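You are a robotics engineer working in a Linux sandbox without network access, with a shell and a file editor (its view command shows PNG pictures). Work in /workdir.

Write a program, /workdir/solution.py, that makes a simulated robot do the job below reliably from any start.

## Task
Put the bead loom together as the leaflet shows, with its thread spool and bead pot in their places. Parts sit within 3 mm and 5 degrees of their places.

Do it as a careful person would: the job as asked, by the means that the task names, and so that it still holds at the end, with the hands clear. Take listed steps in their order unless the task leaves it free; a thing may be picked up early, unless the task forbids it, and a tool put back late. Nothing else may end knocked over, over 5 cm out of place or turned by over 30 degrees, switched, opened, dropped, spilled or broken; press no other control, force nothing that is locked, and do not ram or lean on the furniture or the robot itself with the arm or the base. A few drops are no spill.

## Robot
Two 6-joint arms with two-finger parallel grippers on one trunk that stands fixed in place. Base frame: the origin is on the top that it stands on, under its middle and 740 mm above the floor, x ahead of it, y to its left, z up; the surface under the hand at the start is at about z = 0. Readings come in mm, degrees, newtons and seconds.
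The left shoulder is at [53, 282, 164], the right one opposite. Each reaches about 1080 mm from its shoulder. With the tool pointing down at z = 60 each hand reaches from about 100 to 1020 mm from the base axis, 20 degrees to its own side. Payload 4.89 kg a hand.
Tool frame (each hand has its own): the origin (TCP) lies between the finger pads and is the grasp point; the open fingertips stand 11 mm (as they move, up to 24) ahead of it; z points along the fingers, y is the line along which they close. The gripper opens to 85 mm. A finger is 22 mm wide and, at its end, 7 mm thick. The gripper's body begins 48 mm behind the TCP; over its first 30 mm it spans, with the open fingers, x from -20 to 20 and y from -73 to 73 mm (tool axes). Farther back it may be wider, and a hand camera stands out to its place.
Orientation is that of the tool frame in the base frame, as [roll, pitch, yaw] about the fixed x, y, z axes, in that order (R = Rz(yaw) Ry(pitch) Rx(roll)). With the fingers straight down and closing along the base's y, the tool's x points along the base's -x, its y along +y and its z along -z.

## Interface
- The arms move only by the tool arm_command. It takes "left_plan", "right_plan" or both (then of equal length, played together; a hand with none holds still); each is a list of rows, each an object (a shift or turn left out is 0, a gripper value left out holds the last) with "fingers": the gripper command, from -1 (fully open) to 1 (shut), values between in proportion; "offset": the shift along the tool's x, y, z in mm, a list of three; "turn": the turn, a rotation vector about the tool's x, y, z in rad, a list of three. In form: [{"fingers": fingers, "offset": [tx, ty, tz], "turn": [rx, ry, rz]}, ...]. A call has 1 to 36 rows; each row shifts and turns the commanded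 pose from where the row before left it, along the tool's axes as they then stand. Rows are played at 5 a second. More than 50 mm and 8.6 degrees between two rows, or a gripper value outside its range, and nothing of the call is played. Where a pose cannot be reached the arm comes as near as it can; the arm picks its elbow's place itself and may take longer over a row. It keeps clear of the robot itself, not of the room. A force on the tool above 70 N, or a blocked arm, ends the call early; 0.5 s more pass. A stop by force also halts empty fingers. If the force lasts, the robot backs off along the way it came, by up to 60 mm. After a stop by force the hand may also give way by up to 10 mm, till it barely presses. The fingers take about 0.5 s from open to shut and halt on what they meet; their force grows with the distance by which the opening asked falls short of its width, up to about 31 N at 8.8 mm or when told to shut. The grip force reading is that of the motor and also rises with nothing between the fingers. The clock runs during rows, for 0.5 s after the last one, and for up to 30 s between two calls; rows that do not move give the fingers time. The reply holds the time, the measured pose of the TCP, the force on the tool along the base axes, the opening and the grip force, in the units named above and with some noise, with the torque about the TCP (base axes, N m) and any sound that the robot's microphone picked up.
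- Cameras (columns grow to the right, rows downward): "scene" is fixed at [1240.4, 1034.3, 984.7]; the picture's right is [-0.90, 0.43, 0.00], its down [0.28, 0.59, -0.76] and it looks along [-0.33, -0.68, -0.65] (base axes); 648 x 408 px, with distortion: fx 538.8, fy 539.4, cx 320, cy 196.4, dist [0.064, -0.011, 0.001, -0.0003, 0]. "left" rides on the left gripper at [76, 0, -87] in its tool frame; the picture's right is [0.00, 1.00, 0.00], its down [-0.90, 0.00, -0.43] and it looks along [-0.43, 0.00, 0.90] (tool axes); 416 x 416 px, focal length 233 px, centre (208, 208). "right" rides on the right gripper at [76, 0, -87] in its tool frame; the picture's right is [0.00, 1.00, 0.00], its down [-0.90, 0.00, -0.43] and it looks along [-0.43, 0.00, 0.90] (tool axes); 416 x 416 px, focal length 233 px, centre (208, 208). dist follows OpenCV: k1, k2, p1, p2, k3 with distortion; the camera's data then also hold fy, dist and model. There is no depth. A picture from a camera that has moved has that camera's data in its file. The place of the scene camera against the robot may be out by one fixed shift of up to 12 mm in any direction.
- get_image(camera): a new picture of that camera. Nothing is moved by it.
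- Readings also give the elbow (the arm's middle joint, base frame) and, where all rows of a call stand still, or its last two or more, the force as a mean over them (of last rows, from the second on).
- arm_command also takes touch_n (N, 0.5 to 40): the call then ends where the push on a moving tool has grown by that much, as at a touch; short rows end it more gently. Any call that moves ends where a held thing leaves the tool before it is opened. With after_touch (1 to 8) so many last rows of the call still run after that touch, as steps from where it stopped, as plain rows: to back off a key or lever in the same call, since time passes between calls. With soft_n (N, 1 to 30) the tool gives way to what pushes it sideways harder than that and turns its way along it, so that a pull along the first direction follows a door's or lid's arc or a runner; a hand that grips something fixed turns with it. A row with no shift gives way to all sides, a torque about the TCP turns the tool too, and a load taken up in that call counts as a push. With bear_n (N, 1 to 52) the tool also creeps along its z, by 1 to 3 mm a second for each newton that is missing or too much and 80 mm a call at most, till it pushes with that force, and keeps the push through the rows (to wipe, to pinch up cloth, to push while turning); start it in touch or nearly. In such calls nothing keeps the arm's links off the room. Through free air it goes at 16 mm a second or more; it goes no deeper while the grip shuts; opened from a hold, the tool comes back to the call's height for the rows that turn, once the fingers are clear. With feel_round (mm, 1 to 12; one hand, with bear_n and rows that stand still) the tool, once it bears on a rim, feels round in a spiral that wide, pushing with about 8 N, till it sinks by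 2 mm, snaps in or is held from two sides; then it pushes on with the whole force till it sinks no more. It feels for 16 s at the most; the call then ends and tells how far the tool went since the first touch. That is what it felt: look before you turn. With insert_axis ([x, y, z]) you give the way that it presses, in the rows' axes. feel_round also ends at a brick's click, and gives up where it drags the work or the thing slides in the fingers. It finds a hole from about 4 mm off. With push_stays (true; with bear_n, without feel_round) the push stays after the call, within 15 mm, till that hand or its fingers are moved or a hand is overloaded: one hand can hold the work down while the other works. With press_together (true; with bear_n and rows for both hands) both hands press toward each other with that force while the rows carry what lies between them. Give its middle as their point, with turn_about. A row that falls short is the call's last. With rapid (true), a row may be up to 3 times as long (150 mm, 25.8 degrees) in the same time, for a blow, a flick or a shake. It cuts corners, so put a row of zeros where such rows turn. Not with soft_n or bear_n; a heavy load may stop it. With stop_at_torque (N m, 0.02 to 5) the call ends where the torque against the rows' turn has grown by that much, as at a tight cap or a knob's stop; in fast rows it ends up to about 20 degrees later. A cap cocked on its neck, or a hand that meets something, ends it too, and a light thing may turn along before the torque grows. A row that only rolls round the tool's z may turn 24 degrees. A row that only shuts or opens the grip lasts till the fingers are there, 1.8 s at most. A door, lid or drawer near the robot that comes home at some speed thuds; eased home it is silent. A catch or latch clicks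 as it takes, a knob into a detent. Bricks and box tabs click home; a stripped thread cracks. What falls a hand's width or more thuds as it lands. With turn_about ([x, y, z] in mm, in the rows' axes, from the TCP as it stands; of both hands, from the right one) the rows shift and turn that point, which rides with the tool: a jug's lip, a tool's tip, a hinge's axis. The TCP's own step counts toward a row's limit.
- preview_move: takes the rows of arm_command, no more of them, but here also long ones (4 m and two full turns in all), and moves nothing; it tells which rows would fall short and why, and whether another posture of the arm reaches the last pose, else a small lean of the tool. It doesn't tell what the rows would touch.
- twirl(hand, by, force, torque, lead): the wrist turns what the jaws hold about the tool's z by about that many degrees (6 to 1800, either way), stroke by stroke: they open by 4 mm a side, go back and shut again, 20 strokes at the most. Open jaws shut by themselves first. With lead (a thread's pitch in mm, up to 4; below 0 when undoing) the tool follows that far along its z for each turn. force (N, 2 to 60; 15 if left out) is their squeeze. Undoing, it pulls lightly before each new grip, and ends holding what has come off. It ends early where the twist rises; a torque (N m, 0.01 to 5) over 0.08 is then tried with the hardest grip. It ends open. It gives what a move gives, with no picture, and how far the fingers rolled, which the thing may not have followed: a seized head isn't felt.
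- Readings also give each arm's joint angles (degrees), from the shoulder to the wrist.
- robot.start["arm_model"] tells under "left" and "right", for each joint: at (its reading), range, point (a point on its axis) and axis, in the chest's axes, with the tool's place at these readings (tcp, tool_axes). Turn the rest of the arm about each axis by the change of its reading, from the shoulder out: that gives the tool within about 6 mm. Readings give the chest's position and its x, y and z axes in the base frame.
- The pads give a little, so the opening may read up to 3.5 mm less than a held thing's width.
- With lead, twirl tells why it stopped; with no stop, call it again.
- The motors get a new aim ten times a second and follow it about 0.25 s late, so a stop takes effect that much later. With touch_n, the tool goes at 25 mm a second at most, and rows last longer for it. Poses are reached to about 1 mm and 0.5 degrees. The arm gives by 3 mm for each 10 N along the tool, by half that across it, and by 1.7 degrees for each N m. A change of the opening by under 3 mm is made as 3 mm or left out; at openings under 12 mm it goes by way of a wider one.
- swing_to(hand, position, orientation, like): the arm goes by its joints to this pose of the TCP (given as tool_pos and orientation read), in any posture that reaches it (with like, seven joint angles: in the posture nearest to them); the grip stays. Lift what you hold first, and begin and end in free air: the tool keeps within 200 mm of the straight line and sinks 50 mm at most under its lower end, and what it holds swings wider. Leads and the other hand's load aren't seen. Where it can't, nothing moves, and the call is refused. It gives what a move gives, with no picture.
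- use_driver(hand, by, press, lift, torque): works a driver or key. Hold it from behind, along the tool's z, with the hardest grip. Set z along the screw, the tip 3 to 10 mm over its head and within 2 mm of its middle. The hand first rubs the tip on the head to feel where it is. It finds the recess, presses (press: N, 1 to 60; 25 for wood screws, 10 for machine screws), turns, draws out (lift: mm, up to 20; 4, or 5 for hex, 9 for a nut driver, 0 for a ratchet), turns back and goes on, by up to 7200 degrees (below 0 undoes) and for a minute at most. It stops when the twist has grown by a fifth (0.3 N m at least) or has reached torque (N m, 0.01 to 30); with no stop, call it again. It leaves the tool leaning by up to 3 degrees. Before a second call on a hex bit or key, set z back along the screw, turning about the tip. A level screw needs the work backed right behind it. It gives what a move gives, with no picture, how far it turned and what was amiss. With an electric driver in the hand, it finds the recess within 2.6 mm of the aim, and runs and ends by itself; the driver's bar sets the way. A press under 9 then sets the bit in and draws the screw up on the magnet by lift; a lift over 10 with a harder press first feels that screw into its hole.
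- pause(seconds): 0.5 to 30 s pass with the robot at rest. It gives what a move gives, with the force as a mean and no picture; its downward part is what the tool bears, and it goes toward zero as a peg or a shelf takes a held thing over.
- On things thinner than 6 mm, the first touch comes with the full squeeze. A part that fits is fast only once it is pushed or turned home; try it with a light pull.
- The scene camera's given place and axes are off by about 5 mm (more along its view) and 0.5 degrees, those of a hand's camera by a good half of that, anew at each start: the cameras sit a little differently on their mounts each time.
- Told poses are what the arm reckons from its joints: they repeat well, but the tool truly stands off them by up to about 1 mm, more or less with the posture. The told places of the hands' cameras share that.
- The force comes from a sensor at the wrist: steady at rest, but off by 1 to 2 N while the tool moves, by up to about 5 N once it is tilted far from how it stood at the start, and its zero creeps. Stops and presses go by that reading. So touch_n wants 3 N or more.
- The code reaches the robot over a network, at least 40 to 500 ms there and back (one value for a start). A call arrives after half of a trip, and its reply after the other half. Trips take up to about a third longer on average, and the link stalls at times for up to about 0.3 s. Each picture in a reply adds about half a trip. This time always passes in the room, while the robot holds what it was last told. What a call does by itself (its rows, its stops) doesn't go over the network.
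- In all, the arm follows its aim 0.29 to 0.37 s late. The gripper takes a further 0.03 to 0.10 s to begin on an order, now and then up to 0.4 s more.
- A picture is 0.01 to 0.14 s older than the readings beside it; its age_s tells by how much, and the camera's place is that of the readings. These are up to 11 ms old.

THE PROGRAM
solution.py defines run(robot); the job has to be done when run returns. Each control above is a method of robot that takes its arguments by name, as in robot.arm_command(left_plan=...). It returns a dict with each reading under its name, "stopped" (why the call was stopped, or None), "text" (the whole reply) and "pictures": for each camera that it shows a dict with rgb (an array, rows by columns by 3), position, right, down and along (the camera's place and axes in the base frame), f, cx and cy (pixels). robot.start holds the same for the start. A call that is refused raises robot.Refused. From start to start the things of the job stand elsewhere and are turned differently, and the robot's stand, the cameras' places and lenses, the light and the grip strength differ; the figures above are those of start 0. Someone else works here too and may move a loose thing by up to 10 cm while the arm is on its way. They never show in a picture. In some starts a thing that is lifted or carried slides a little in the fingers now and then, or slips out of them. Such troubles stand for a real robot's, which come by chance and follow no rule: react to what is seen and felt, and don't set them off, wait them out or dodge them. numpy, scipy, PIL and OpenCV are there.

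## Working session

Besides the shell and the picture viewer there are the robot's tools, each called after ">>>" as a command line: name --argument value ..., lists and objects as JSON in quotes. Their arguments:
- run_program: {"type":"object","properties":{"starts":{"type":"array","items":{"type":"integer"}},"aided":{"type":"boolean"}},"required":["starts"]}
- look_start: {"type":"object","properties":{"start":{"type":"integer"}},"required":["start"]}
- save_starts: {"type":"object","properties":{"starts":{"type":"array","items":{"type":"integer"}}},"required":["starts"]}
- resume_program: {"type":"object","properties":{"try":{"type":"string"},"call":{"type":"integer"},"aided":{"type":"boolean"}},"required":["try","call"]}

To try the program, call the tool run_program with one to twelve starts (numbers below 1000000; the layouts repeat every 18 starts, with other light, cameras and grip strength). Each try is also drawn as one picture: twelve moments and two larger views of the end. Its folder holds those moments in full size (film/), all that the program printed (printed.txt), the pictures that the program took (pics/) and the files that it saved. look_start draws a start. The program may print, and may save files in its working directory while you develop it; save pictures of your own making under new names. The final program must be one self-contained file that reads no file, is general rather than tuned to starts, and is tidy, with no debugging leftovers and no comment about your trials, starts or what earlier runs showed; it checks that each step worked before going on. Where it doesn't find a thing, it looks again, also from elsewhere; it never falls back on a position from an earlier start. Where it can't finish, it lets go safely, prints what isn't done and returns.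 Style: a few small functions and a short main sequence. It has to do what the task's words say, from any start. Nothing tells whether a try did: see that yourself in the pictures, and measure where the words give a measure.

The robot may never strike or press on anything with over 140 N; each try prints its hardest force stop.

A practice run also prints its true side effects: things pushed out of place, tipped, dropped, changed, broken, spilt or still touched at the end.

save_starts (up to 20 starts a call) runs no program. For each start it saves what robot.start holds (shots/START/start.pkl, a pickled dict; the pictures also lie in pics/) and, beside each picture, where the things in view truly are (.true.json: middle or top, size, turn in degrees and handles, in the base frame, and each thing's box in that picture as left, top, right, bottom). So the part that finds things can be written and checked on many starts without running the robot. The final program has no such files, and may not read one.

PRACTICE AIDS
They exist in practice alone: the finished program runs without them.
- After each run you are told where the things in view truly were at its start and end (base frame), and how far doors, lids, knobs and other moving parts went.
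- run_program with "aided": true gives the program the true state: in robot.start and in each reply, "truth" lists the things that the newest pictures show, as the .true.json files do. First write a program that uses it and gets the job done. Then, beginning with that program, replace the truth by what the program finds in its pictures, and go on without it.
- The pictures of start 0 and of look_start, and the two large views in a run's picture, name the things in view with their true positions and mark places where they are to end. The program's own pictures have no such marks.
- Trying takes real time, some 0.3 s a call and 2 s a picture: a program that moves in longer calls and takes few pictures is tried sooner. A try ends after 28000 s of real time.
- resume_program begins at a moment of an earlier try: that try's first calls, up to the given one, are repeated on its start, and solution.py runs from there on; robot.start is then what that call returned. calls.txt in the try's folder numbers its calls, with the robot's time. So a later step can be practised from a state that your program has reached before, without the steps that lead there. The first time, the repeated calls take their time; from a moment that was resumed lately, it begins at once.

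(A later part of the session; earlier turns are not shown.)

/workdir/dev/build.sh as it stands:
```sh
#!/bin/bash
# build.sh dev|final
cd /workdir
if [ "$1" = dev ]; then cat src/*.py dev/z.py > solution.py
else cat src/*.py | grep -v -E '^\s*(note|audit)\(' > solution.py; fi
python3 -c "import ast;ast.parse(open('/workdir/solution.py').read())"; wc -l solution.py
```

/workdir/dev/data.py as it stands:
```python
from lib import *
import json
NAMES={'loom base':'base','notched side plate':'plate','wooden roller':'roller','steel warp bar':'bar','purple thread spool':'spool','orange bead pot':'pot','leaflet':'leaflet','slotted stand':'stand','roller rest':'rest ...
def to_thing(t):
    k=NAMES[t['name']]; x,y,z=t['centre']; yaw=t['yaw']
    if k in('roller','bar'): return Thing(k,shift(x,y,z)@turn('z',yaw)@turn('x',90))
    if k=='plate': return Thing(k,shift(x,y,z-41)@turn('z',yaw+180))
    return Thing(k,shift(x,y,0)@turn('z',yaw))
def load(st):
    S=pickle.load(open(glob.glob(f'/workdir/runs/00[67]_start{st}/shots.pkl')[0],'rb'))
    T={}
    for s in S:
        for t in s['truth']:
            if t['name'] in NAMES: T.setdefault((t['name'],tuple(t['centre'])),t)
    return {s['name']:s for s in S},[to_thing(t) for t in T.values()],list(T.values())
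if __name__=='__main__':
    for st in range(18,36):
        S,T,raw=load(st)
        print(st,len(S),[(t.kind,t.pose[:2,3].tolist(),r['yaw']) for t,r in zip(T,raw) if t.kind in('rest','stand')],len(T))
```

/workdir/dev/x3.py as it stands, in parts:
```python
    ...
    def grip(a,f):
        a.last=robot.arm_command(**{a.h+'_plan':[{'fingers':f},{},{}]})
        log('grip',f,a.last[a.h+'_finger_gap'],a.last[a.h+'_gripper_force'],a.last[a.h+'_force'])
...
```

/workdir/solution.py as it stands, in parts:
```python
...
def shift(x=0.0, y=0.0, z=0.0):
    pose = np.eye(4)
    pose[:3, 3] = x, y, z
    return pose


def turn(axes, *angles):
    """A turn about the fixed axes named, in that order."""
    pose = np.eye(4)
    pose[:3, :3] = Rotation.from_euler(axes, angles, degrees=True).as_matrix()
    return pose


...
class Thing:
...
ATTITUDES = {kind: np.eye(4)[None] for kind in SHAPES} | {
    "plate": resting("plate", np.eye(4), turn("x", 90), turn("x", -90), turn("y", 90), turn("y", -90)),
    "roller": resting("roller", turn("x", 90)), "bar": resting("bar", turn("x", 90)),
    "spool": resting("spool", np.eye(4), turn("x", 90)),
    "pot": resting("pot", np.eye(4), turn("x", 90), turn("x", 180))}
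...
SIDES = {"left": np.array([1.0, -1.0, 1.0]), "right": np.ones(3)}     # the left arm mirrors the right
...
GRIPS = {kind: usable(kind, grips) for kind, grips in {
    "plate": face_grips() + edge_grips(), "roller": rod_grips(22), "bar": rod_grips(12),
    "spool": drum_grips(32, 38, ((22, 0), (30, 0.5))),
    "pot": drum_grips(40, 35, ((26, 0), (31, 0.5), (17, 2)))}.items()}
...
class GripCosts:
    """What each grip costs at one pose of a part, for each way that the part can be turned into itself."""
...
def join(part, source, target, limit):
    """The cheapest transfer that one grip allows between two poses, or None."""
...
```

View /workdir/runs/040_start231/film.png

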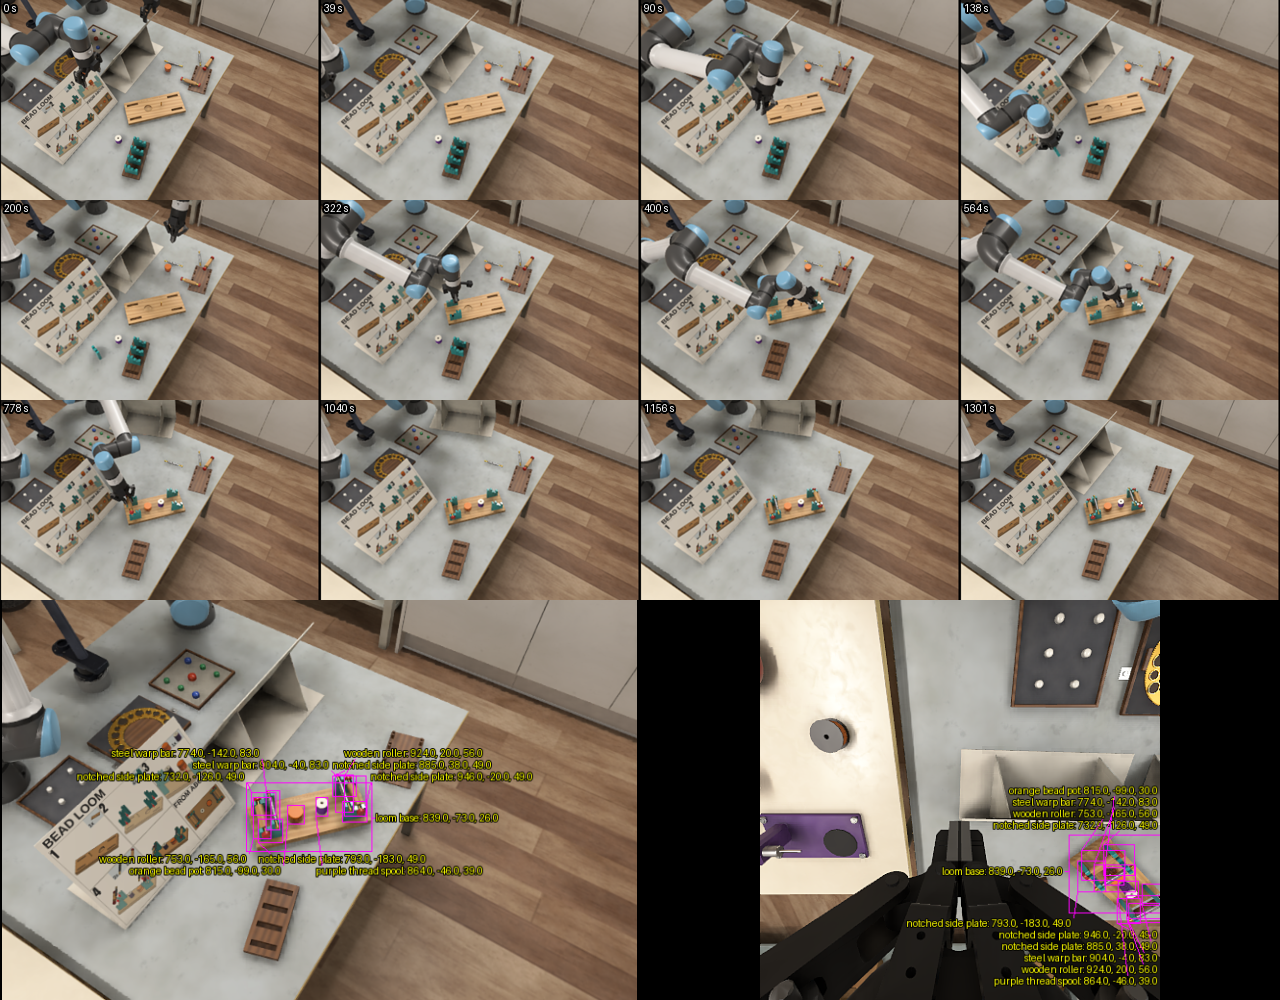

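>>> run_program --starts '[240,241,242,243,244,245,246,247,248,249]'

```text
start 240: the program ran to its end; ended at 788 s after 312 calls; force stops 0; side effects: none; picture: runs/041_start240/film.png
truly, at the start (base frame, mm): loom base middle [834.0, -77.0, 26.0], turned 79.0 degrees; notched side plate middle [811.0, -447.0, 46.0], turned 4.0 degrees; notched side plate middle [807.0, -401.0, 46.0], turned 4.0 degrees; notched side plate middle [803.0, -355.0, 46.0], turned 4.0 degrees; notched side plate middle [800.0, -309.0, 46.0], turned 4.0 degrees; wooden roller middle [979.0, -69.0, 11.0], turned -156.0 degrees; steel warp bar middle [752.0, 262.0, 6.0], turned -159.0 degrees; wooden roller middle [1001.0, 51.0, 11.0], turned -64.0 degrees; steel warp bar middle [887.0, 334.0, 6.0], turned -98.0 degrees; purple thread spool middle [841.0, -562.0, 19.0], turned 11.0 degrees; orange bead pot middle [824.0, 201.0, 18.0], turned -111.0 degrees; leaflet middle [554.0, 135.0, 133.0], turned -90.0 degrees; leaflet middle [540.0, -339.0, 133.0], turned 86.0 degrees; green gemstone middle [308.0, 224.0, 12.0], turned -90.0 degrees; blue gemstone middle [308.0, 117.0, 13.0], turned -90.0 degrees; red gemstone middle [250.0, 172.0, 14.0], turned -90.0 degrees
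truly, at the end (base frame, mm): loom base middle [833.0, -77.0, 26.0], turned 79.0 degrees; notched side plate middle [852.0, -195.0, 49.0], turned -101.0 degrees; notched side plate middle [770.0, -179.0, 49.0], turned -101.0 degrees; notched side plate middle [814.0, 40.0, 49.0], turned 79.0 degrees; notched side plate middle [897.0, 24.0, 49.0], turned 79.0 degrees; wooden roller middle [809.0, -201.0, 56.0], turned 79.0 degrees; steel warp bar middle [851.0, 15.0, 83.0], turned 79.0 degrees; wooden roller middle [858.0, 46.0, 56.0], turned -101.0 degrees; steel warp bar middle [814.0, -170.0, 83.0], turned -101.0 degrees; purple thread spool middle [826.0, -112.0, 39.0], turned 13.0 degrees; orange bead pot middle [841.0, -43.0, 30.0], turned -82.0 degrees
The loom is put together.

start 241: the program ran to its end; ended at 794 s after 333 calls; force stops 0; side effects: none; picture: runs/041_start241/film.png
truly, at the start (base frame, mm): loom base middle [836.0, -90.0, 26.0], turned 90.0 degrees; notched side plate middle [962.0, -429.0, 46.0], turned 35.0 degrees; notched side plate middle [936.0, -392.0, 46.0], turned 35.0 degrees; notched side plate middle [909.0, -354.0, 46.0], turned 35.0 degrees; notched side plate middle [883.0, -316.0, 46.0], turned 35.0 degrees; wooden roller middle [975.0, 31.0, 11.0], turned -141.0 degrees; steel warp bar middle [930.0, 124.0, 12.0], turned -93.0 degrees; wooden roller middle [726.0, 80.0, 11.0], turned 165.0 degrees; steel warp bar middle [819.0, 321.0, 6.0], turned 24.0 degrees; purple thread spool middle [742.0, -395.0, 19.0], turned -2.0 degrees; orange bead pot middle [703.0, -175.0, 18.0], turned -6.0 degrees; leaflet middle [554.0, 135.0, 133.0], turned -90.0 degrees; jump ring wire spool middle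 [400.0, -820.0, 75.0], turned 180.0 degrees; blue gemstone middle [308.0, 117.0, 13.0], turned -90.0 degrees; green gemstone middle [308.0, 224.0, 12.0], turned -90.0 degrees; green gemstone middle [250.0, 116.0, 12.0], turned -90.0 degrees
truly, at the end (base frame, mm): loom base middle [836.0, -90.0, 26.0], turned 90.0 degrees; notched side plate middle [795.0, -202.0, 49.0], turned -90.0 degrees; notched side plate middle [879.0, -202.0, 49.0], turned -90.0 degrees; notched side plate middle [793.0, 22.0, 49.0], turned 90.0 degrees; notched side plate middle [878.0, 22.0, 49.0], turned 90.0 degrees; wooden roller middle [837.0, -216.0, 56.0], turned -90.0 degrees; steel warp bar middle [835.0, 5.0, 83.0], turned -90.0 degrees; wooden roller middle [835.0, 36.0, 56.0], turned 90.0 degrees; steel warp bar middle [837.0, -185.0, 83.0], turned -115.0 degrees; purple thread spool middle [836.0, -126.0, 39.0], turned -117.0 degrees; orange bead pot middle [836.0, -54.0, 30.0], turned 115.0 degrees
Setback: the bar slipped out of the fingers.
The loom is put together.

start 242: the program ran to its end; ended at 974 s after 327 calls; force stops 0; side effects: none; picture: runs/041_start242/film.png
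truly, at the start (base frame, mm): loom base middle [896.0, -28.0, 26.0], turned 176.0 degrees; notched side plate middle [903.0, -289.0, 46.0], turned 15.0 degrees; notched side plate middle [891.0, -244.0, 46.0], turned 15.0 degrees; notched side plate middle [879.0, -200.0, 46.0], turned 15.0 degrees; notched side plate middle [867.0, -156.0, 46.0], turned 15.0 degrees; wooden roller middle [769.0, 248.0, 11.0], turned -132.0 degrees; steel warp bar middle [871.0, 480.0, 6.0], turned -32.0 degrees; wooden roller middle [970.0, 482.0, 11.0], turned -144.0 degrees; steel warp bar middle [712.0, 374.0, 6.0], turned 4.0 degrees; purple thread spool middle [863.0, -413.0, 19.0], turned 34.0 degrees; orange bead pot middle [825.0, 375.0, 18.0], turned -79.0 degrees; leaflet middle [554.0, 285.0, 133.0], turned -90.0 degrees; jump ring wire spool middle [400.0, -670.0, 75.0], turned 180.0 degrees; red sorting dish middle [270.0, -810.0, 76.0], turned 180.0 degrees; jar lid middle [500.0, -890.0, 128.0], turned 180.0 degrees; blue gemstone middle [308.0, 267.0, 13.0], turned -90.0 degrees
truly, at the end (base frame, mm): loom base middle [896.0, -25.0, 26.0], turned 176.0 degrees; notched side plate middle [788.0, 25.0, 49.0], turned 176.0 degrees; notched side plate middle [782.0, -59.0, 49.0], turned 176.0 degrees; notched side plate middle [1005.0, -75.0, 49.0], turned -4.0 degrees; notched side plate middle [1011.0, 9.0, 49.0], turned -4.0 degrees; wooden roller middle [771.0, -16.0, 56.0], turned -4.0 degrees; steel warp bar middle [801.0, -19.0, 83.0], turned 176.0 degrees; wooden roller middle [1021.0, -34.0, 56.0], turned 176.0 degrees; steel warp bar middle [990.0, -31.0, 83.0], turned -4.0 degrees; purple thread spool middle [932.0, -27.0, 39.0], turned 37.0 degrees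; orange bead pot middle [860.0, -22.0, 30.0], turned 137.0 degrees; jump ring wire spool middle [400.0, -670.0, 75.0], turned 180.0 degrees
The loom is put together.

start 243: the program ran to its end; ended at 841 s after 315 calls; force stops 0; side effects: none; picture: runs/041_start243/film.png
truly, at the start (base frame, mm): loom base middle [838.0, 16.0, 26.0], turned 91.0 degrees; notched side plate middle [852.0, -360.0, 46.0], turned 9.0 degrees; notched side plate middle [845.0, -314.0, 46.0], turned 9.0 degrees; notched side plate middle [838.0, -269.0, 46.0], turned 9.0 degrees; notched side plate middle [831.0, -224.0, 46.0], turned 9.0 degrees; wooden roller middle [984.0, 99.0, 11.0], turned 167.0 degrees; steel warp bar middle [841.0, 286.0, 6.0], turned -180.0 degrees; wooden roller middle [970.0, 421.0, 15.0], turned -18.0 degrees; steel warp bar middle [719.0, 292.0, 6.0], turned -7.0 degrees; purple thread spool middle [728.0, 35.0, 19.0], turned -143.0 degrees; orange bead pot middle [970.0, -24.0, 18.0], turned -58.0 degrees; leaflet middle [554.0, 235.0, 133.0], turned -90.0 degrees; jump ring wire spool middle [400.0, -720.0, 75.0], turned 180.0 degrees; red sorting dish middle [270.0, -860.0, 76.0], turned 180.0 degrees; large stone tray middle [250.0, 272.0, 6.0], turned -90.0 degrees; jar lid middle [500.0, -940.0, 128.0], turned 180.0 degrees
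truly, at the end (base frame, mm): loom base middle [838.0, 17.0, 26.0], turned 91.0 degrees; notched side plate middle [798.0, -96.0, 49.0], turned -89.0 degrees; notched side plate middle [882.0, -94.0, 49.0], turned -89.0 degrees; notched side plate middle [793.0, 128.0, 49.0], turned 92.0 degrees; notched side plate middle [877.0, 130.0, 49.0], turned 91.0 degrees; wooden roller middle [840.0, -109.0, 56.0], turned -89.0 degrees; steel warp bar middle [840.0, -79.0, 83.0], turned 91.0 degrees; wooden roller middle [836.0, 142.0, 56.0], turned -89.0 degrees; steel warp bar middle [836.0, 112.0, 83.0], turned -89.0 degrees; purple thread spool middle [838.0, -19.0, 39.0], turned -1.0 degrees; orange bead pot middle [837.0, 52.0, 30.0], turned 2.0 degrees; jump ring wire spool middle [400.0, -720.0, 75.0], turned 180.0 degrees
The loom is put together.

start 244: the program ran to its end; ended at 1052 s after 379 calls; force stops 0; side effects: none; picture: runs/041_start244/film.png
truly, at the start (base frame, mm): loom base middle [885.0, -34.0, 26.0], turned -133.0 degrees; notched side plate middle [881.0, -442.0, 46.0], turned -11.0 degrees; notched side plate middle [890.0, -397.0, 46.0], turned -11.0 degrees; notched side plate middle [898.0, -352.0, 46.0], turned -11.0 degrees; notched side plate middle [907.0, -307.0, 46.0], turned -11.0 degrees; wooden roller middle [943.0, 179.0, 22.0], turned 85.0 degrees; steel warp bar middle [959.0, 413.0, 6.0], turned 30.0 degrees; wooden roller middle [770.0, 316.0, 11.0], turned 27.0 degrees; steel warp bar middle [885.0, 288.0, 10.0], turned 38.0 degrees; purple thread spool middle [793.0, -234.0, 19.0], turned 65.0 degrees; orange bead pot middle [704.0, 184.0, 18.0], turned 161.0 degrees; leaflet middle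 [554.0, 185.0, 133.0], turned -90.0 degrees; leaflet middle [518.0, -285.0, 133.0], turned 79.0 degrees; green gemstone middle [308.0, 274.0, 12.0], turned -90.0 degrees; large stone tray middle [250.0, 222.0, 6.0], turned -90.0 degrees
truly, at the end (base frame, mm): loom base middle [885.0, -34.0, 26.0], turned -133.0 degrees; notched side plate middle [778.0, -87.0, 49.0], turned -133.0 degrees; notched side plate middle [840.0, -144.0, 49.0], turned -133.0 degrees; notched side plate middle [931.0, 76.0, 49.0], turned 47.0 degrees; notched side plate middle [992.0, 19.0, 49.0], turned 47.0 degrees; wooden roller middle [799.0, -125.0, 56.0], turned 47.0 degrees; steel warp bar middle [951.0, 35.0, 83.0], turned 47.0 degrees; wooden roller middle [971.0, 58.0, 56.0], turned -133.0 degrees; steel warp bar middle [821.0, -103.0, 83.0], turned -133.0 degrees; purple thread spool middle [910.0, -8.0, 39.0], turned -78.0 degrees; orange bead pot middle [861.0, -60.0, 30.0], turned -166.0 degrees; jump ring wire spool middle [400.0, -770.0, 75.0], turned 180.0 degrees
Setback: the bar is not where it should be.
The loom is put together.

start 245: the program ran to its end; ended at 1270 s after 427 calls; force stops 0; side effects: none; picture: runs/041_start245/film.png
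truly, at the start (base frame, mm): loom base middle [821.0, -89.0, 26.0], turned 97.0 degrees; notched side plate middle [961.0, -477.0, 46.0], turned 26.0 degrees; notched side plate middle [942.0, -436.0, 46.0], turned 26.0 degrees; notched side plate middle [922.0, -394.0, 46.0], turned 26.0 degrees; notched side plate middle [902.0, -353.0, 46.0], turned 26.0 degrees; wooden roller middle [739.0, 220.0, 11.0], turned -120.0 degrees; steel warp bar middle [934.0, 353.0, 6.0], turned -117.0 degrees; wooden roller middle [989.0, 37.0, 11.0], turned -82.0 degrees; steel warp bar middle [858.0, 210.0, 12.0], turned 49.0 degrees; purple thread spool middle [996.0, -215.0, 19.0], turned -109.0 degrees; orange bead pot middle [804.0, 127.0, 18.0], turned -81.0 degrees; leaflet middle [554.0, 135.0, 133.0], turned -90.0 degrees; green gemstone middle [308.0, 224.0, 12.0], turned -90.0 degrees; jump ring wire spool middle [400.0, -820.0, 75.0], turned 180.0 degrees; green gemstone middle [250.0, 227.0, 12.0], turned -90.0 degrees; large stone tray middle [250.0, 172.0, 6.0], turned -90.0 degrees
truly, at the end (base frame, mm): loom base middle [819.0, -89.0, 26.0], turned 97.0 degrees; notched side plate middle [791.0, -205.0, 49.0], turned -83.0 degrees; notched side plate middle [874.0, -195.0, 49.0], turned -83.0 degrees; notched side plate middle [764.0, 18.0, 49.0], turned 97.0 degrees; notched side plate middle [847.0, 27.0, 49.0], turned 97.0 degrees; wooden roller middle [805.0, 37.0, 56.0], turned -83.0 degrees; steel warp bar middle [999.0, 408.0, 6.0], turned -6.0 degrees; wooden roller middle [835.0, -214.0, 56.0], turned -83.0 degrees; steel warp bar middle [830.0, -183.0, 83.0], turned 97.0 degrees; purple thread spool middle [823.0, -125.0, 39.0], turned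 -107.0 degrees; orange bead pot middle [814.0, -53.0, 30.0], turned -61.0 degrees
Setback: the fingers did not shut on the bar.
Not done: 1 x bar not in place

start 246: the program ran to its end; ended at 1224 s after 504 calls; force stops 0; side effects: none; picture: runs/041_start246/film.png
truly, at the start (base frame, mm): loom base middle [806.0, 70.0, 26.0], turned 86.0 degrees; notched side plate middle [889.0, -319.0, 46.0], turned -25.0 degrees; notched side plate middle [908.0, -277.0, 46.0], turned -25.0 degrees; notched side plate middle [928.0, -236.0, 46.0], turned -25.0 degrees; notched side plate middle [947.0, -194.0, 46.0], turned -25.0 degrees; wooden roller middle [895.0, 500.0, 11.0], turned -166.0 degrees; steel warp bar middle [742.0, 262.0, 6.0], turned 98.0 degrees; wooden roller middle [996.0, 139.0, 11.0], turned 61.0 degrees; steel warp bar middle [802.0, 427.0, 6.0], turned -172.0 degrees; purple thread spool middle [750.0, -195.0, 19.0], turned -45.0 degrees; orange bead pot middle [743.0, 322.0, 18.0], turned -6.0 degrees; leaflet middle [554.0, 285.0, 133.0], turned -90.0 degrees; jump ring wire spool middle [400.0, -670.0, 75.0], turned 180.0 degrees; jar lid middle [500.0, -890.0, 128.0], turned 180.0 degrees; red sorting dish middle [270.0, -810.0, 76.0], turned 180.0 degrees; clasp jar middle [500.0, -890.0, 93.0], turned 180.0 degrees
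truly, at the end (base frame, mm): loom base middle [806.0, 71.0, 26.0], turned 86.0 degrees; notched side plate middle [756.0, -39.0, 49.0], turned -94.0 degrees; notched side plate middle [840.0, -44.0, 49.0], turned -94.0 degrees; notched side plate middle [856.0, 180.0, 49.0], turned 86.0 degrees; notched side plate middle [772.0, 185.0, 49.0], turned 86.0 degrees; wooden roller middle [798.0, -56.0, 56.0], turned -94.0 degrees; steel warp bar middle [812.0, 166.0, 83.0], turned 86.0 degrees; wooden roller middle [814.0, 196.0, 56.0], turned 86.0 degrees; steel warp bar middle [799.0, -25.0, 83.0], turned -94.0 degrees; purple thread spool middle [803.0, 34.0, 39.0], turned -108.0 degrees; orange bead pot middle [808.0, 107.0, 30.0], turned -51.0 degrees; jump ring wire spool middle [400.0, -670.0, 75.0], turned 180.0 degrees
Setback: the plate does not go in.
Setback: the roller does not go in.
The loom is put together.

start 247: the program ran to its end; ended at 897 s after 355 calls; force stops 0; side effects: none; picture: runs/041_start247/film.png
truly, at the start (base frame, mm): loom base middle [857.0, -93.0, 26.0], turned 2.0 degrees; notched side plate middle [817.0, -387.0, 46.0], turned -20.0 degrees; notched side plate middle [833.0, -343.0, 46.0], turned -20.0 degrees; notched side plate middle [849.0, -300.0, 46.0], turned -20.0 degrees; notched side plate middle [865.0, -257.0, 46.0], turned -20.0 degrees; wooden roller middle [950.0, 395.0, 17.0], turned 14.0 degrees; steel warp bar middle [721.0, 334.0, 6.0], turned 139.0 degrees; wooden roller middle [722.0, 176.0, 11.0], turned -10.0 degrees; steel warp bar middle [820.0, 201.0, 6.0], turned 157.0 degrees; purple thread spool middle [982.0, -246.0, 19.0], turned -160.0 degrees; orange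 bead pot middle [923.0, 51.0, 18.0], turned 147.0 degrees; leaflet middle [554.0, 235.0, 133.0], turned -90.0 degrees; leaflet middle [520.0, -215.0, 133.0], turned 90.0 degrees; slotted stand middle [841.0, -322.0, 8.0], turned 70.0 degrees; blue gemstone middle [308.0, 217.0, 13.0], turned -90.0 degrees; green gemstone middle [308.0, 324.0, 12.0], turned -90.0 degrees
truly, at the end (base frame, mm): loom base middle [853.0, -91.0, 26.0], turned 2.0 degrees; notched side plate middle [742.0, -138.0, 49.0], turned -178.0 degrees; notched side plate middle [739.0, -54.0, 49.0], turned -178.0 degrees; notched side plate middle [963.0, -45.0, 49.0], turned 2.0 degrees; notched side plate middle [967.0, -130.0, 49.0], turned 2.0 degrees; wooden roller middle [979.0, -88.0, 56.0], turned -178.0 degrees; steel warp bar middle [757.0, -95.0, 83.0], turned 2.0 degrees; wooden roller middle [727.0, -96.0, 56.0], turned -178.0 degrees; steel warp bar middle [948.0, -89.0, 83.0], turned 2.0 degrees; purple thread spool middle [817.0, -93.0, 39.0], turned 117.0 degrees; orange bead pot middle [889.0, -90.0, 30.0], turned -179.0 degrees; jump ring wire spool middle [400.0, -720.0, 75.0], turned 180.0 degrees
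The loom is put together.

start 248: the program ran to its end; ended at 999 s after 353 calls; force stops 0; side effects: none; picture: runs/041_start248/film.png
truly, at the start (base frame, mm): loom base middle [849.0, 88.0, 26.0], turned 161.0 degrees; notched side plate middle [924.0, -224.0, 46.0], turned 9.0 degrees; notched side plate middle [916.0, -178.0, 46.0], turned 9.0 degrees; notched side plate middle [909.0, -133.0, 46.0], turned 9.0 degrees; notched side plate middle [901.0, -87.0, 46.0], turned 9.0 degrees; wooden roller middle [955.0, 265.0, 22.0], turned 88.0 degrees; steel warp bar middle [949.0, 505.0, 6.0], turned -41.0 degrees; wooden roller middle [957.0, 316.0, 22.0], turned 88.0 degrees; steel warp bar middle [765.0, 297.0, 6.0], turned -106.0 degrees; purple thread spool middle [992.0, -375.0, 19.0], turned 113.0 degrees; orange bead pot middle [740.0, 468.0, 18.0], turned 48.0 degrees; jump ring wire spool middle [400.0, -670.0, 75.0], turned 180.0 degrees; leaflet middle [554.0, 285.0, 133.0], turned -90.0 degrees; red sorting dish middle [270.0, -810.0, 76.0], turned 180.0 degrees; clasp jar middle [500.0, -890.0, 93.0], turned 180.0 degrees; white gemstone middle [305.0, -243.0, 12.0], turned -90.0 degrees
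truly, at the end (base frame, mm): loom base middle [839.0, 83.0, 26.0], turned 160.0 degrees; notched side plate middle [720.0, 82.0, 49.0], turned 160.0 degrees; notched side plate middle [749.0, 160.0, 49.0], turned 160.0 degrees; notched side plate middle [930.0, 5.0, 49.0], turned -20.0 degrees; notched side plate middle [959.0, 84.0, 49.0], turned -20.0 degrees; wooden roller middle [958.0, 39.0, 56.0], turned -20.0 degrees; steel warp bar middle [929.0, 50.0, 83.0], turned 160.0 degrees; wooden roller middle [721.0, 126.0, 56.0], turned 160.0 degrees; steel warp bar middle [750.0, 115.0, 83.0], turned 160.0 degrees; purple thread spool middle [873.0, 70.0, 39.0], turned 114.0 degrees; orange bead pot middle [806.0, 94.0, 30.0], turned -146.0 degrees; jump ring wire spool middle [400.0, -670.0, 75.0], turned 180.0 degrees
Setback: the pot is not where it should be.
The loom is put together.

start 249: the program ran to its end; ended at 888 s after 323 calls; force stops 0; side effects: none; picture: runs/041_start249/film.png
truly, at the start (base frame, mm): loom base middle [841.0, -72.0, 26.0], turned -134.0 degrees; notched side plate middle [935.0, -425.0, 46.0], turned 17.0 degrees; notched side plate middle [921.0, -381.0, 46.0], turned 17.0 degrees; notched side plate middle [908.0, -337.0, 46.0], turned 17.0 degrees; notched side plate middle [894.0, -293.0, 46.0], turned 17.0 degrees; wooden roller middle [926.0, 178.0, 17.0], turned -84.0 degrees; steel warp bar middle [889.0, 376.0, 6.0], turned -150.0 degrees; wooden roller middle [953.0, 360.0, 15.0], turned 179.0 degrees; steel warp bar middle [772.0, 256.0, 6.0], turned 99.0 degrees; purple thread spool middle [788.0, -327.0, 19.0], turned 26.0 degrees; orange bead pot middle [766.0, 198.0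, 18.0], turned -87.0 degrees; leaflet middle [554.0, 135.0, 133.0], turned -90.0 degrees; jump ring wire spool middle [400.0, -820.0, 75.0], turned 180.0 degrees; green gemstone middle [308.0, 224.0, 12.0], turned -90.0 degrees; blue gemstone middle [308.0, 117.0, 13.0], turned -90.0 degrees; green gemstone middle [250.0, 227.0, 12.0], turned -90.0 degrees
truly, at the end (base frame, mm): loom base middle [841.0, -72.0, 26.0], turned -134.0 degrees; notched side plate middle [733.0, -124.0, 49.0], turned -134.0 degrees; notched side plate middle [794.0, -182.0, 49.0], turned -134.0 degrees; notched side plate middle [888.0, 37.0, 49.0], turned 46.0 degrees; notched side plate middle [948.0, -20.0, 49.0], turned 46.0 degrees; wooden roller middle [753.0, -163.0, 56.0], turned -133.0 degrees; steel warp bar middle [906.0, -3.0, 83.0], turned -134.0 degrees; wooden roller middle [928.0, 18.0, 56.0], turned 46.0 degrees; steel warp bar middle [775.0, -141.0, 83.0], turned -134.0 degrees; purple thread spool middle [866.0, -46.0, 39.0], turned -169.0 degrees; orange bead pot middle [816.0, -98.0, 30.0], turned 75.0 degrees
The loom is put together.
```

View /workdir/runs/041_start245/film.png

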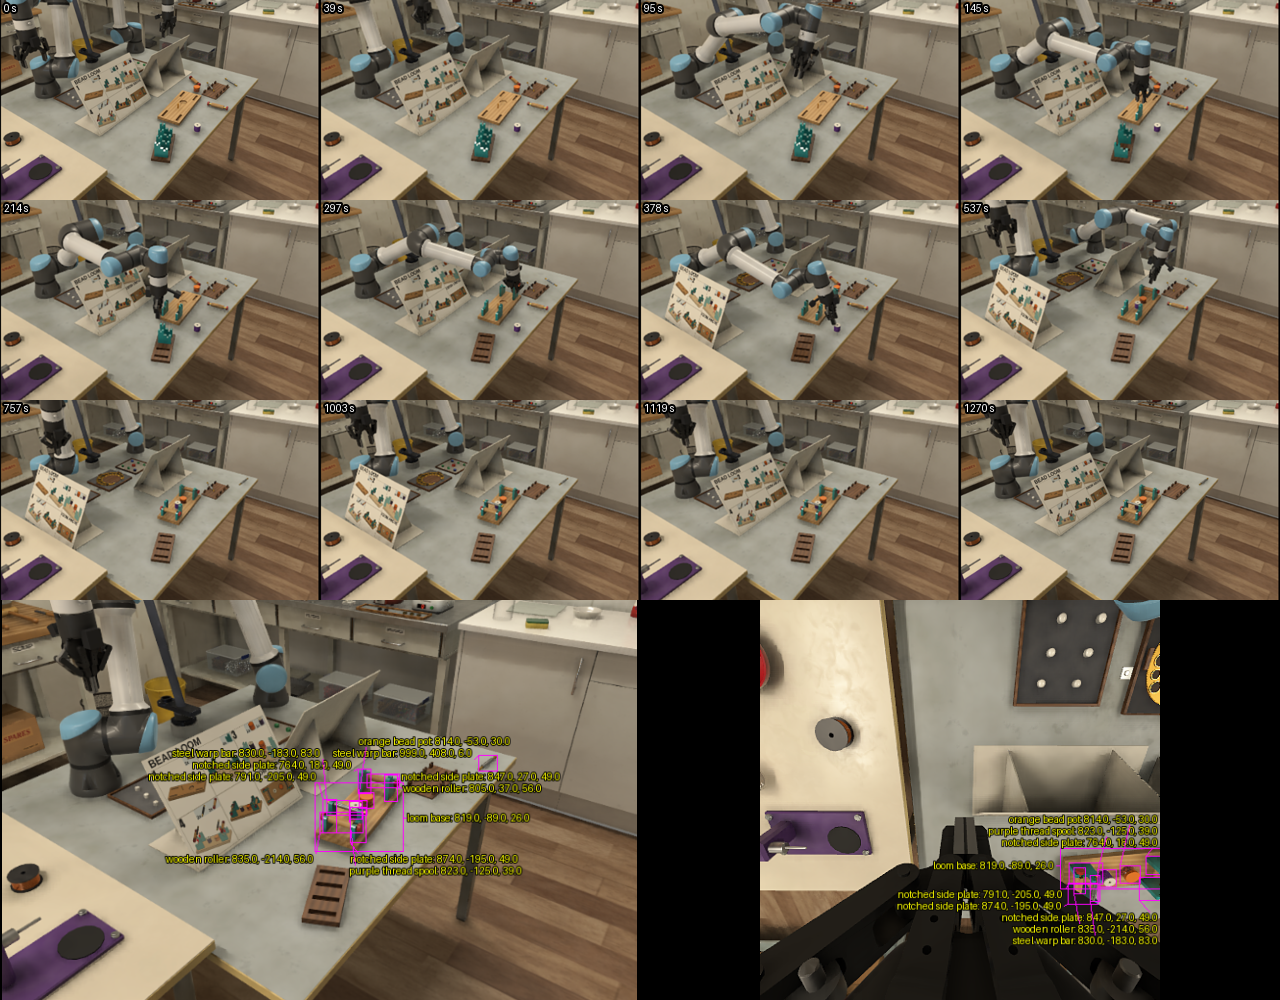

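```bash
cd /workdir; ls runs/041_start241/pics | tail -12; ls runs/041_start245/pics | grep png | tail -70 | tr '\n' ' '; awk '{if (NR>1 && $2-p>8) print prevline " -> " $0; p=$2; prevline=$0}' runs/041_start245/calls.txt | tail -14
```

```text
368_right.json
368_right.png
370_right.json
370_right.png
372_right.json
372_right.png
374_right.json
374_right.png
376_right.json
376_right.png
378_right.json
378_right.png
196_right.png 198_right.png 203_right.png 208_left.png 219_left.png 221_left.png 226_left.png 243_left.png 253_left.png 255_left.png 260_left.png 276_left.png 282_left.png 286_left.png 288_left.png 290_left.png 292_left.png 294_left.png 296_left.png 300_right.png 303_right.png 305_right.png 307_right.png 309_right.png 311_right.png 313_right.png 331_right.png 340_right.png 343_right.png 360_right.png 386_right.png 389_right.png 391_right.png 393_right.png 395_right.png 398_right.png 400_right.png 404_left.png 406_left.png 408_left.png 410_left.png 412_left.png 414_left.png 416_left.png 421_left.png 423_left.png 425_left.png 427_left.png 429_left.png 431_left.png 435_right.png 437_right.png 439_right.png 441_right.png 443_right.png 445_right.png 447_right.png 452_left.png 454_left.png 456_left.png 458_left.png 460_left.png 462_left.png 466_right.png 468_right.png 470_right.png 472_right.png 474_right.png 476_right.png 479_right.png 190 536.6 s arm_command -> 191 544.9 s arm_command
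196 556.0 s arm_command -> 197 573.9 s arm_command
220 631.5 s get_image -> 221 646.5 s arm_command
226 662.6 s arm_command -> 227 680.6 s arm_command
231 690.1 s arm_command -> 232 699.9 s arm_command
269 777.2 s get_image -> 270 811.7 s arm_command
276 827.7 s arm_command -> 277 845.6 s arm_command
281 855.4 s arm_command -> 282 869.1 s arm_command
313 936.9 s get_image -> 314 951.6 s arm_command
320 968.7 s arm_command -> 321 987.6 s arm_command
332 1015.3 s arm_command -> 333 1029.2 s arm_command
366 1099.1 s get_image -> 367 1110.9 s arm_command
396 1176.1 s get_image -> 397 1187.0 s arm_command
426 1253.0 s get_image -> 427 1270.1 s arm_command
```

```bash
cd /workdir; python3 - <<'E'
from PIL import Image
d='runs/041_start245/pics/'
n=['276_left','282_left','290_left','292_left','294_left','296_left']
im=Image.new('RGB',(416*3,832))
for i,x in enumerate(n): im.paste(Image.open(d+x+'.png'),(416*(i%3),416*(i//3)))
im.save('/tmp/s245.png')
d='runs/041_start241/pics/'
import glob,json
fs=sorted(glob.glob(d+'*.png'))[-14:]
print([f[-13:] for f in fs])
im=Image.new('RGB',(416*3,416))
for i,x in enumerate([fs[-3],fs[-2],fs[-1]]): im.paste(Image.open(x),(416*i,0))
im.save('/tmp/s241.png')
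E
sed -n 236,256p runs/041_start245/calls.txt | tr '\n' ';'
```

```text
['/348_left.png', '/351_left.png', '/353_left.png', '/355_left.png', '/357_left.png', '/359_left.png', '/361_left.png', '366_right.png', '368_right.png', '370_right.png', '372_right.png', '374_right.png', '376_right.png', '378_right.png']
236 709.1 s arm_command;237 710.7 s arm_command;238 712.3 s arm_command;239 715.1 s arm_command;240 715.4 s get_image;241 717.1 s arm_command;242 723.2 s arm_command;243 723.5 s get_image;244 726.6 s arm_command;245 726.9 s get_image;246 730.1 s arm_command;247 730.4 s get_image;248 733.2 s arm_command;249 733.5 s get_image;250 737.5 s arm_command;251 737.8 s get_image;252 743.2 s arm_command;253 743.5 s get_image;254 747.8 s arm_command;255 750.0 s arm_command;256 753.0 s arm_command;
```

View /tmp/s245.png

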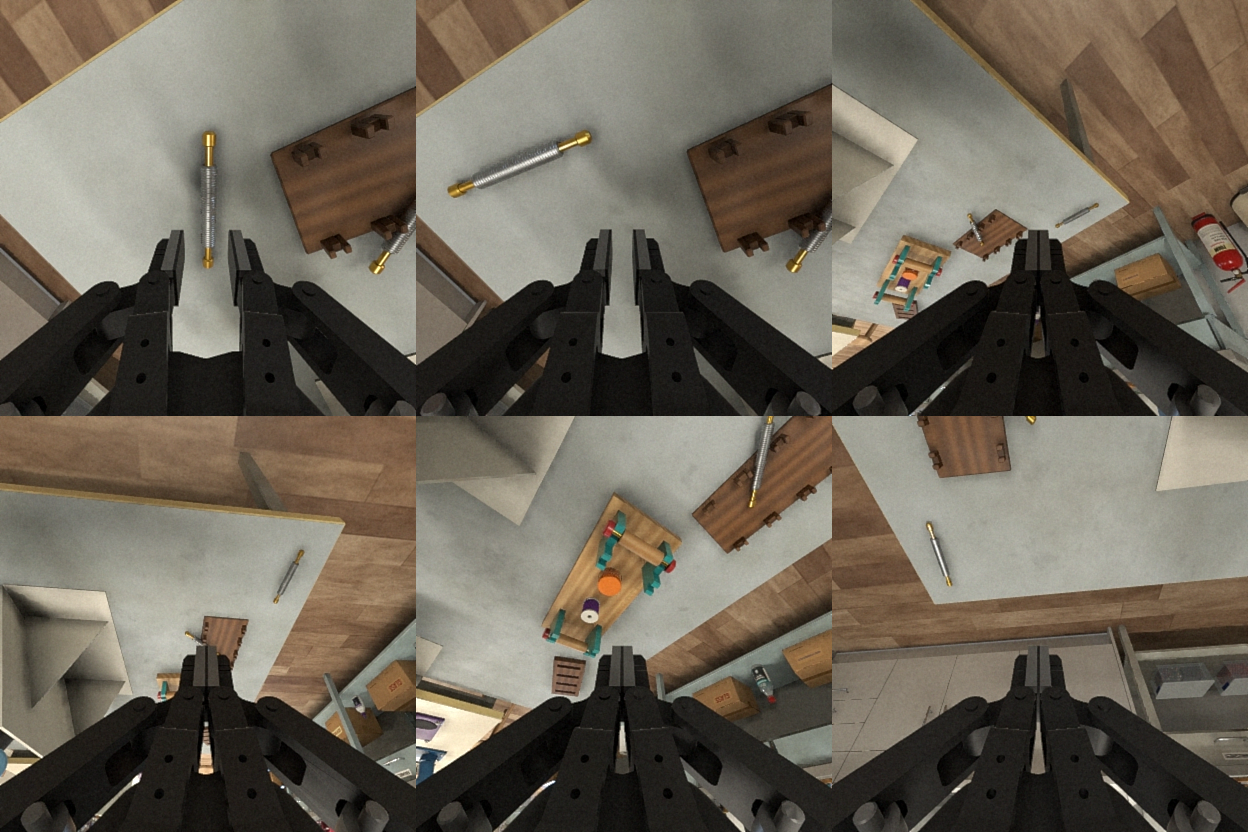

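View /tmp/s241.png

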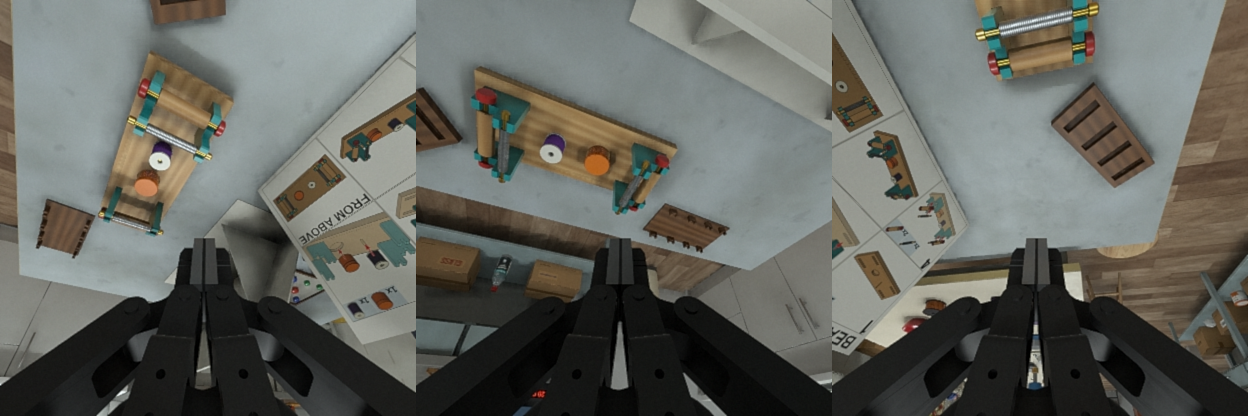

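```bash
cd /workdir; cat dev/i212.py; sed -n 1,77p src/c_arm.py; grep -n "def tip_ahead" -A22 src/*.py | head -60
```

```text
# plan-only rehearsal from a state
import sys; sys.path.insert(0,'/workdir/dev')
from rp import *
lib.note=lambda *a:None
class R: start={}
def rehearse(job,until=lambda:False,n=40):
    room=job.room; out=[]
    def transfer(t):
        if t.part is job.planner.hemmed_in: job.planner.hemmed_in=None
        was=seat_of(t.part,room.all('base'))[0]
        t.part.pose=t.target; out.append('-'*bool(was)+'%s%s%.0f'%(t.part.kind[:2],t.side[0].upper(),t.cost)+'*'*(not seat_of(t.part,room.things)[0])+'w'*(t.grip.width>50)+'!'*bool(job.planner.hemmed_in))
    def shove(s): job.homes.setdefault(s.leaflet,s.leaflet.pose); s.leaflet.pose=s.way[-1]; out.append('['+s.side[0]+']')
    job.transfer,job.shove=transfer,shove
    for _ in range(n):
        if until() or not job.assemble(): break
    return out
if __name__=='__main__':
    T,top,ground=pickle.load(open('/tmp/r212_112.pkl','rb'))
    job=Job(R); room=job.room; room.things=[Thing(*t) for t in T]; room.top,room.ground=top,ground; t0=time.time()
    print(*rehearse(job),job.undone(),'%.0fs'%(time.time()-t0))


# ---------------------------------------------------------------- the arms

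SIDES = {"left": np.array([1.0, -1.0, 1.0]), "right": np.ones(3)}     # the left arm mirrors the right
SHOULDER = np.array([60.0, -420.0, 164.0])
UPPER_ARM, FOREARM, SIDE_STEP, WRIST, HAND = 425.0, 392.0, 134.0, 100.0, 242.0
JOINT_LOW = np.array([-165, -90, 14, -60, 15, -168])
JOINT_HIGH = np.array([165, 107, 158, 267, 165, 168])
DOWN = turn("y", 180)
PARKED = (400, -560, 450, 0, 0)


def hover(side, x, y, z, yaw, lean):
    """The pose of a hand that points down; the numbers are those of the right hand."""
    mirror = SIDES[side][1]
    return shift(x, mirror * y, z) @ turn("z", mirror * yaw) @ turn("y", lean) @ DOWN


def joints_for(side, tools, slack=0.0):
    """The six joint angles for each tool pose, elbow up; NaN where a pose is out of reach."""
    x, z, place = (tools[..., :3, column] * SIDES[side] for column in (0, 2, 3))
    centre = place - SHOULDER - HAND * z
    with np.errstate(invalid="ignore"):
        swing = (np.arctan2(centre[..., 1], centre[..., 0])
                 - np.arcsin(SIDE_STEP / np.hypot(centre[..., 0], centre[..., 1])))
        along, across = radial(swing), radial(swing + np.pi / 2)
        link = unit(np.cross(z, across))
        out, high = dot(centre - WRIST * link, along), (centre - WRIST * link)[..., 2]
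        elbow = np.arccos((out ** 2 + high ** 2 - UPPER_ARM ** 2 - FOREARM ** 2) / (2 * UPPER_ARM * FOREARM))
        lift = np.arctan2(out, high) - np.arctan2(FOREARM * np.sin(elbow), UPPER_ARM + FOREARM * np.cos(elbow))
        bend = lift + elbow + np.arctan2(link[..., 2], dot(link, along))
        roll = np.arctan2(dot(np.cross(x, link), z), -dot(link, x))
        joints = np.degrees(np.stack([swing, lift, elbow, bend, np.arccos(dot(z, across)), roll], -1))
    allowed = ((joints >= JOINT_LOW - slack) & (joints <= JOINT_HIGH + slack)).all(-1, keepdims=True)
    return np.where(allowed, joints, np.nan)


def arm_at(side, joints):
    """The tool poses for these joint angles, and the corners of the arm from shoulder to gripper."""
    swing, lift, elbow, bend, lean, roll = np.moveaxis(np.radians(joints), -1, 0)[..., None]
    along, across = radial(swing[..., 0]), radial(swing[..., 0] + np.pi / 2)
    upper = UPPER_ARM * (np.sin(lift) * along + np.cos(lift) * UP)
    lower = upper + FOREARM * (np.sin(lift + elbow) * along + np.cos(lift + elbow) * UP)
    link = np.cos(bend - lift - elbow) * along + np.sin(bend - lift - elbow) * UP
    z = np.cos(lean) * across - np.sin(lean) * np.cross(link, across)
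    x = -np.cos(roll) * link - np.sin(roll) * np.cross(z, link)
    wrist = lower + SIDE_STEP * across
    centre = wrist + WRIST * link
    corners = np.stack([138 * across, upper + 138 * across, upper, lower - 15 * across, wrist + 10 * across,
                        wrist - 20 * link, centre, centre - 20 * z, centre + 110 * z], -2)
    x, z, place = x * SIDES[side], z * SIDES[side], (centre + HAND * z + SHOULDER) * SIDES[side]
    tools = np.tile(np.eye(4), x.shape[:-1] + (1, 1))
    tools[..., :3, :] = np.stack([x, np.cross(z, x), z, place], -1)
    return tools, (corners + SHOULDER) * SIDES[side]


def tip_ahead(gap):
    """How far the fingertips stand ahead of the TCP at this opening."""
    return np.sqrt(57.5 ** 2 - (gap / 2 - 5.7) ** 2) - 33.0


def finger_solids(gap):
    """Pads and links of both fingers in the tool's frame."""
    y, z = gap / 2, tip_ahead(gap)
    crank = (np.interp(gap, (0, 45, 85), (55, 63, 64)), np.interp(gap, (0, 45, 85), (-62, -73, -85)))
    finger = [box("unknown", (-11, 11), (y, y + 7), (z - 38, z)),
              box("unknown", (-7, 7), (y + 7, y + 13), (z - 38, z - 6)),
              slab("unknown", (-13.5, 13.5), (y + 3, z - 42), (y + 31, z - 53), 12),
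              slab("unknown", (-19, 19), (11, -80), (y + 9, z - 40), 12),
              slab("unknown", (-17.5, 17.5), (y + 23, z - 48), (crank[0] + 3, crank[1] - 3), 12)]
    return finger + [solid.at(turn("z", 180)) for solid in finger]


PALM = [box("unknown", (-15, 15), (-22, 22), (-70, -48)), box("unknown", (-20, 20), (-43, 43), (-102, -66)),
        drum("unknown", 76, (-160, -102))]
CAMERA_HOUSINGS = [box("unknown", (62, 94), (-22, 22), (-115, -81)), box("unknown", (-57, -30), (-18, 18), (-120, -81))]
src/c_arm.py:58:def tip_ahead(gap):
src/c_arm.py-59-    """How far the fingertips stand ahead of the TCP at this opening."""
src/c_arm.py-60-    return np.sqrt(57.5 ** 2 - (gap / 2 - 5.7) ** 2) - 33.0
src/c_arm.py-61-
src/c_arm.py-62-
src/c_arm.py-63-def finger_solids(gap):
src/c_arm.py-64-    """Pads and links of both fingers in the tool's frame."""
src/c_arm.py-65-    y, z = gap / 2, tip_ahead(gap)
src/c_arm.py-66-    crank = (np.interp(gap, (0, 45, 85), (55, 63, 64)), np.interp(gap, (0, 45, 85), (-62, -73, -85)))
src/c_arm.py-67-    finger = [box("unknown", (-11, 11), (y, y + 7), (z - 38, z)),
src/c_arm.py-68-              box("unknown", (-7, 7), (y + 7, y + 13), (z - 38, z - 6)),
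src/c_arm.py-69-              slab("unknown", (-13.5, 13.5), (y + 3, z - 42), (y + 31, z - 53), 12),
src/c_arm.py-70-              slab("unknown", (-19, 19), (11, -80), (y + 9, z - 40), 12),
src/c_arm.py-71-              slab("unknown", (-17.5, 17.5), (y + 23, z - 48), (crank[0] + 3, crank[1] - 3), 12)]
src/c_arm.py-72-    return finger + [solid.at(turn("z", 180)) for solid in finger]
src/c_arm.py-73-
src/c_arm.py-74-
src/c_arm.py-75-PALM = [box("unknown", (-15, 15), (-22, 22), (-70, -48)), box("unknown", (-20, 20), (-43, 43), (-102, -66)),
src/c_arm.py-76-        drum("unknown", 76, (-160, -102))]
src/c_arm.py-77-CAMERA_HOUSINGS = [box("unknown", (62, 94), (-22, 22), (-115, -81)), box("unknown", (-57, -30), (-18, 18), (-120, -81))]
```

```bash
cd /workdir; export OMP_NUM_THREADS=1; dev/build.sh dev >/dev/null; cat dev/rp.py | head -20; cat > dev/reach.py <<'E'
import sys; sys.path.insert(0,'/workdir/dev')
from rp import *
lib.note=lambda *a:None
for kind in ('bar','roller'):
  for y in (0,408):
    print(kind,'y',y)
    for x in (940,970,1000,1030,1050):
        row=[]
        for ang in range(0,180,15):
            part=Thing(kind,shift(x,y,0)@turn('z',ang-90)@ATTITUDES[kind][0])
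            c=[]
            for side in SIDES:
                s=GripCosts(side,kind,GRIPS[kind],part.pose,[]); t=join(part,s,s,np.inf); c.append((t.cost+t.grip.cost)/2 if t else np.inf)
            row.append('%4.0f'%min(c))
        print(x,*row)
E
python3 dev/reach.py; cp /tmp/final_040.py solution.py
```

```text
# replay helpers for runs of the real program
import sys,time; sys.path.insert(0,'/workdir/dev')
from data import *
import lib
np.set_printoptions(precision=1,suppress=True,linewidth=170)
def load_run(run):
    d=glob.glob(f'/workdir/runs/{run}')[0]
    return pickle.load(open(d+'/shots.pkl','rb')),pickle.load(open(d+'/events.pkl','rb'))
def views_of(shots,fresh=False,cams=None):
    cams=cams or {h:Camera() for h in SIDES}
    V=[View(s['pic'],cams[s['hand']],[x.at(s['T'],1) for x in finger_solids(s['gap'])+PALM]) for s in shots]
    for h,c in cams.items():
        own=[s for s in shots if s['hand']==h]
        if not own: continue
        if fresh or own[-1]['grey'] is None: c.grey=commonest_grey([v for v in V if v.camera is c])
        else: c.grey,c.mount=own[-1]['grey'],own[-1]['mount']
    return V
def truth_of(shots):
    T={}
    for s in shots:
bar y 0
940    5    5    5    5    5    7    8    7    5    5    5    5
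970    7    6    6    6    7    8  inf    8    7    6    6    6
1000    7    7    7    7    8   11  inf   11    8    7    7    7
1030    9    8    8    9   11  inf  inf  inf   11    9    8    8
1050   11    9    9   11  inf  inf  inf  inf  inf   11    9    9
bar y 408
940    4    4    4    4    4    4    4    4    4    4    4    4
970    4    4    4    4    4    5    6    5    4    4    4    4
1000    5    5    5    5    5    7  inf    7    5    5    5    5
1030    5    5    5    6    8  inf  inf  inf    7    6    5    5
1050    5    6    6    7    9  inf  inf  inf    9    7    6    6
roller y 0
940    2    2    2    2    3    3    4    3    3    2    2    2
970    4    3    3    4    4    5    7    5    4    4    3    3
1000    5    4    4    4    5    7   10    7    5    4    4    4
1030    6    6    5    6    7   10  inf   10    7    6    5    6
1050    8    6    6    7   10   17  inf   17   10    7    6    6
roller y 408
940    1    1    1    1    1    1    1    1    1    1    1    1
970    2    2    2    2    2    2    2    2    2    2    2    2
1000    2    2    2    2    2    3    3    3    2    2    2    2
1030    2    2    2    3    4    5    5    4    4    3    2    2
1050    3    3    3    4    5    7    7    6    5    4    3    3
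```

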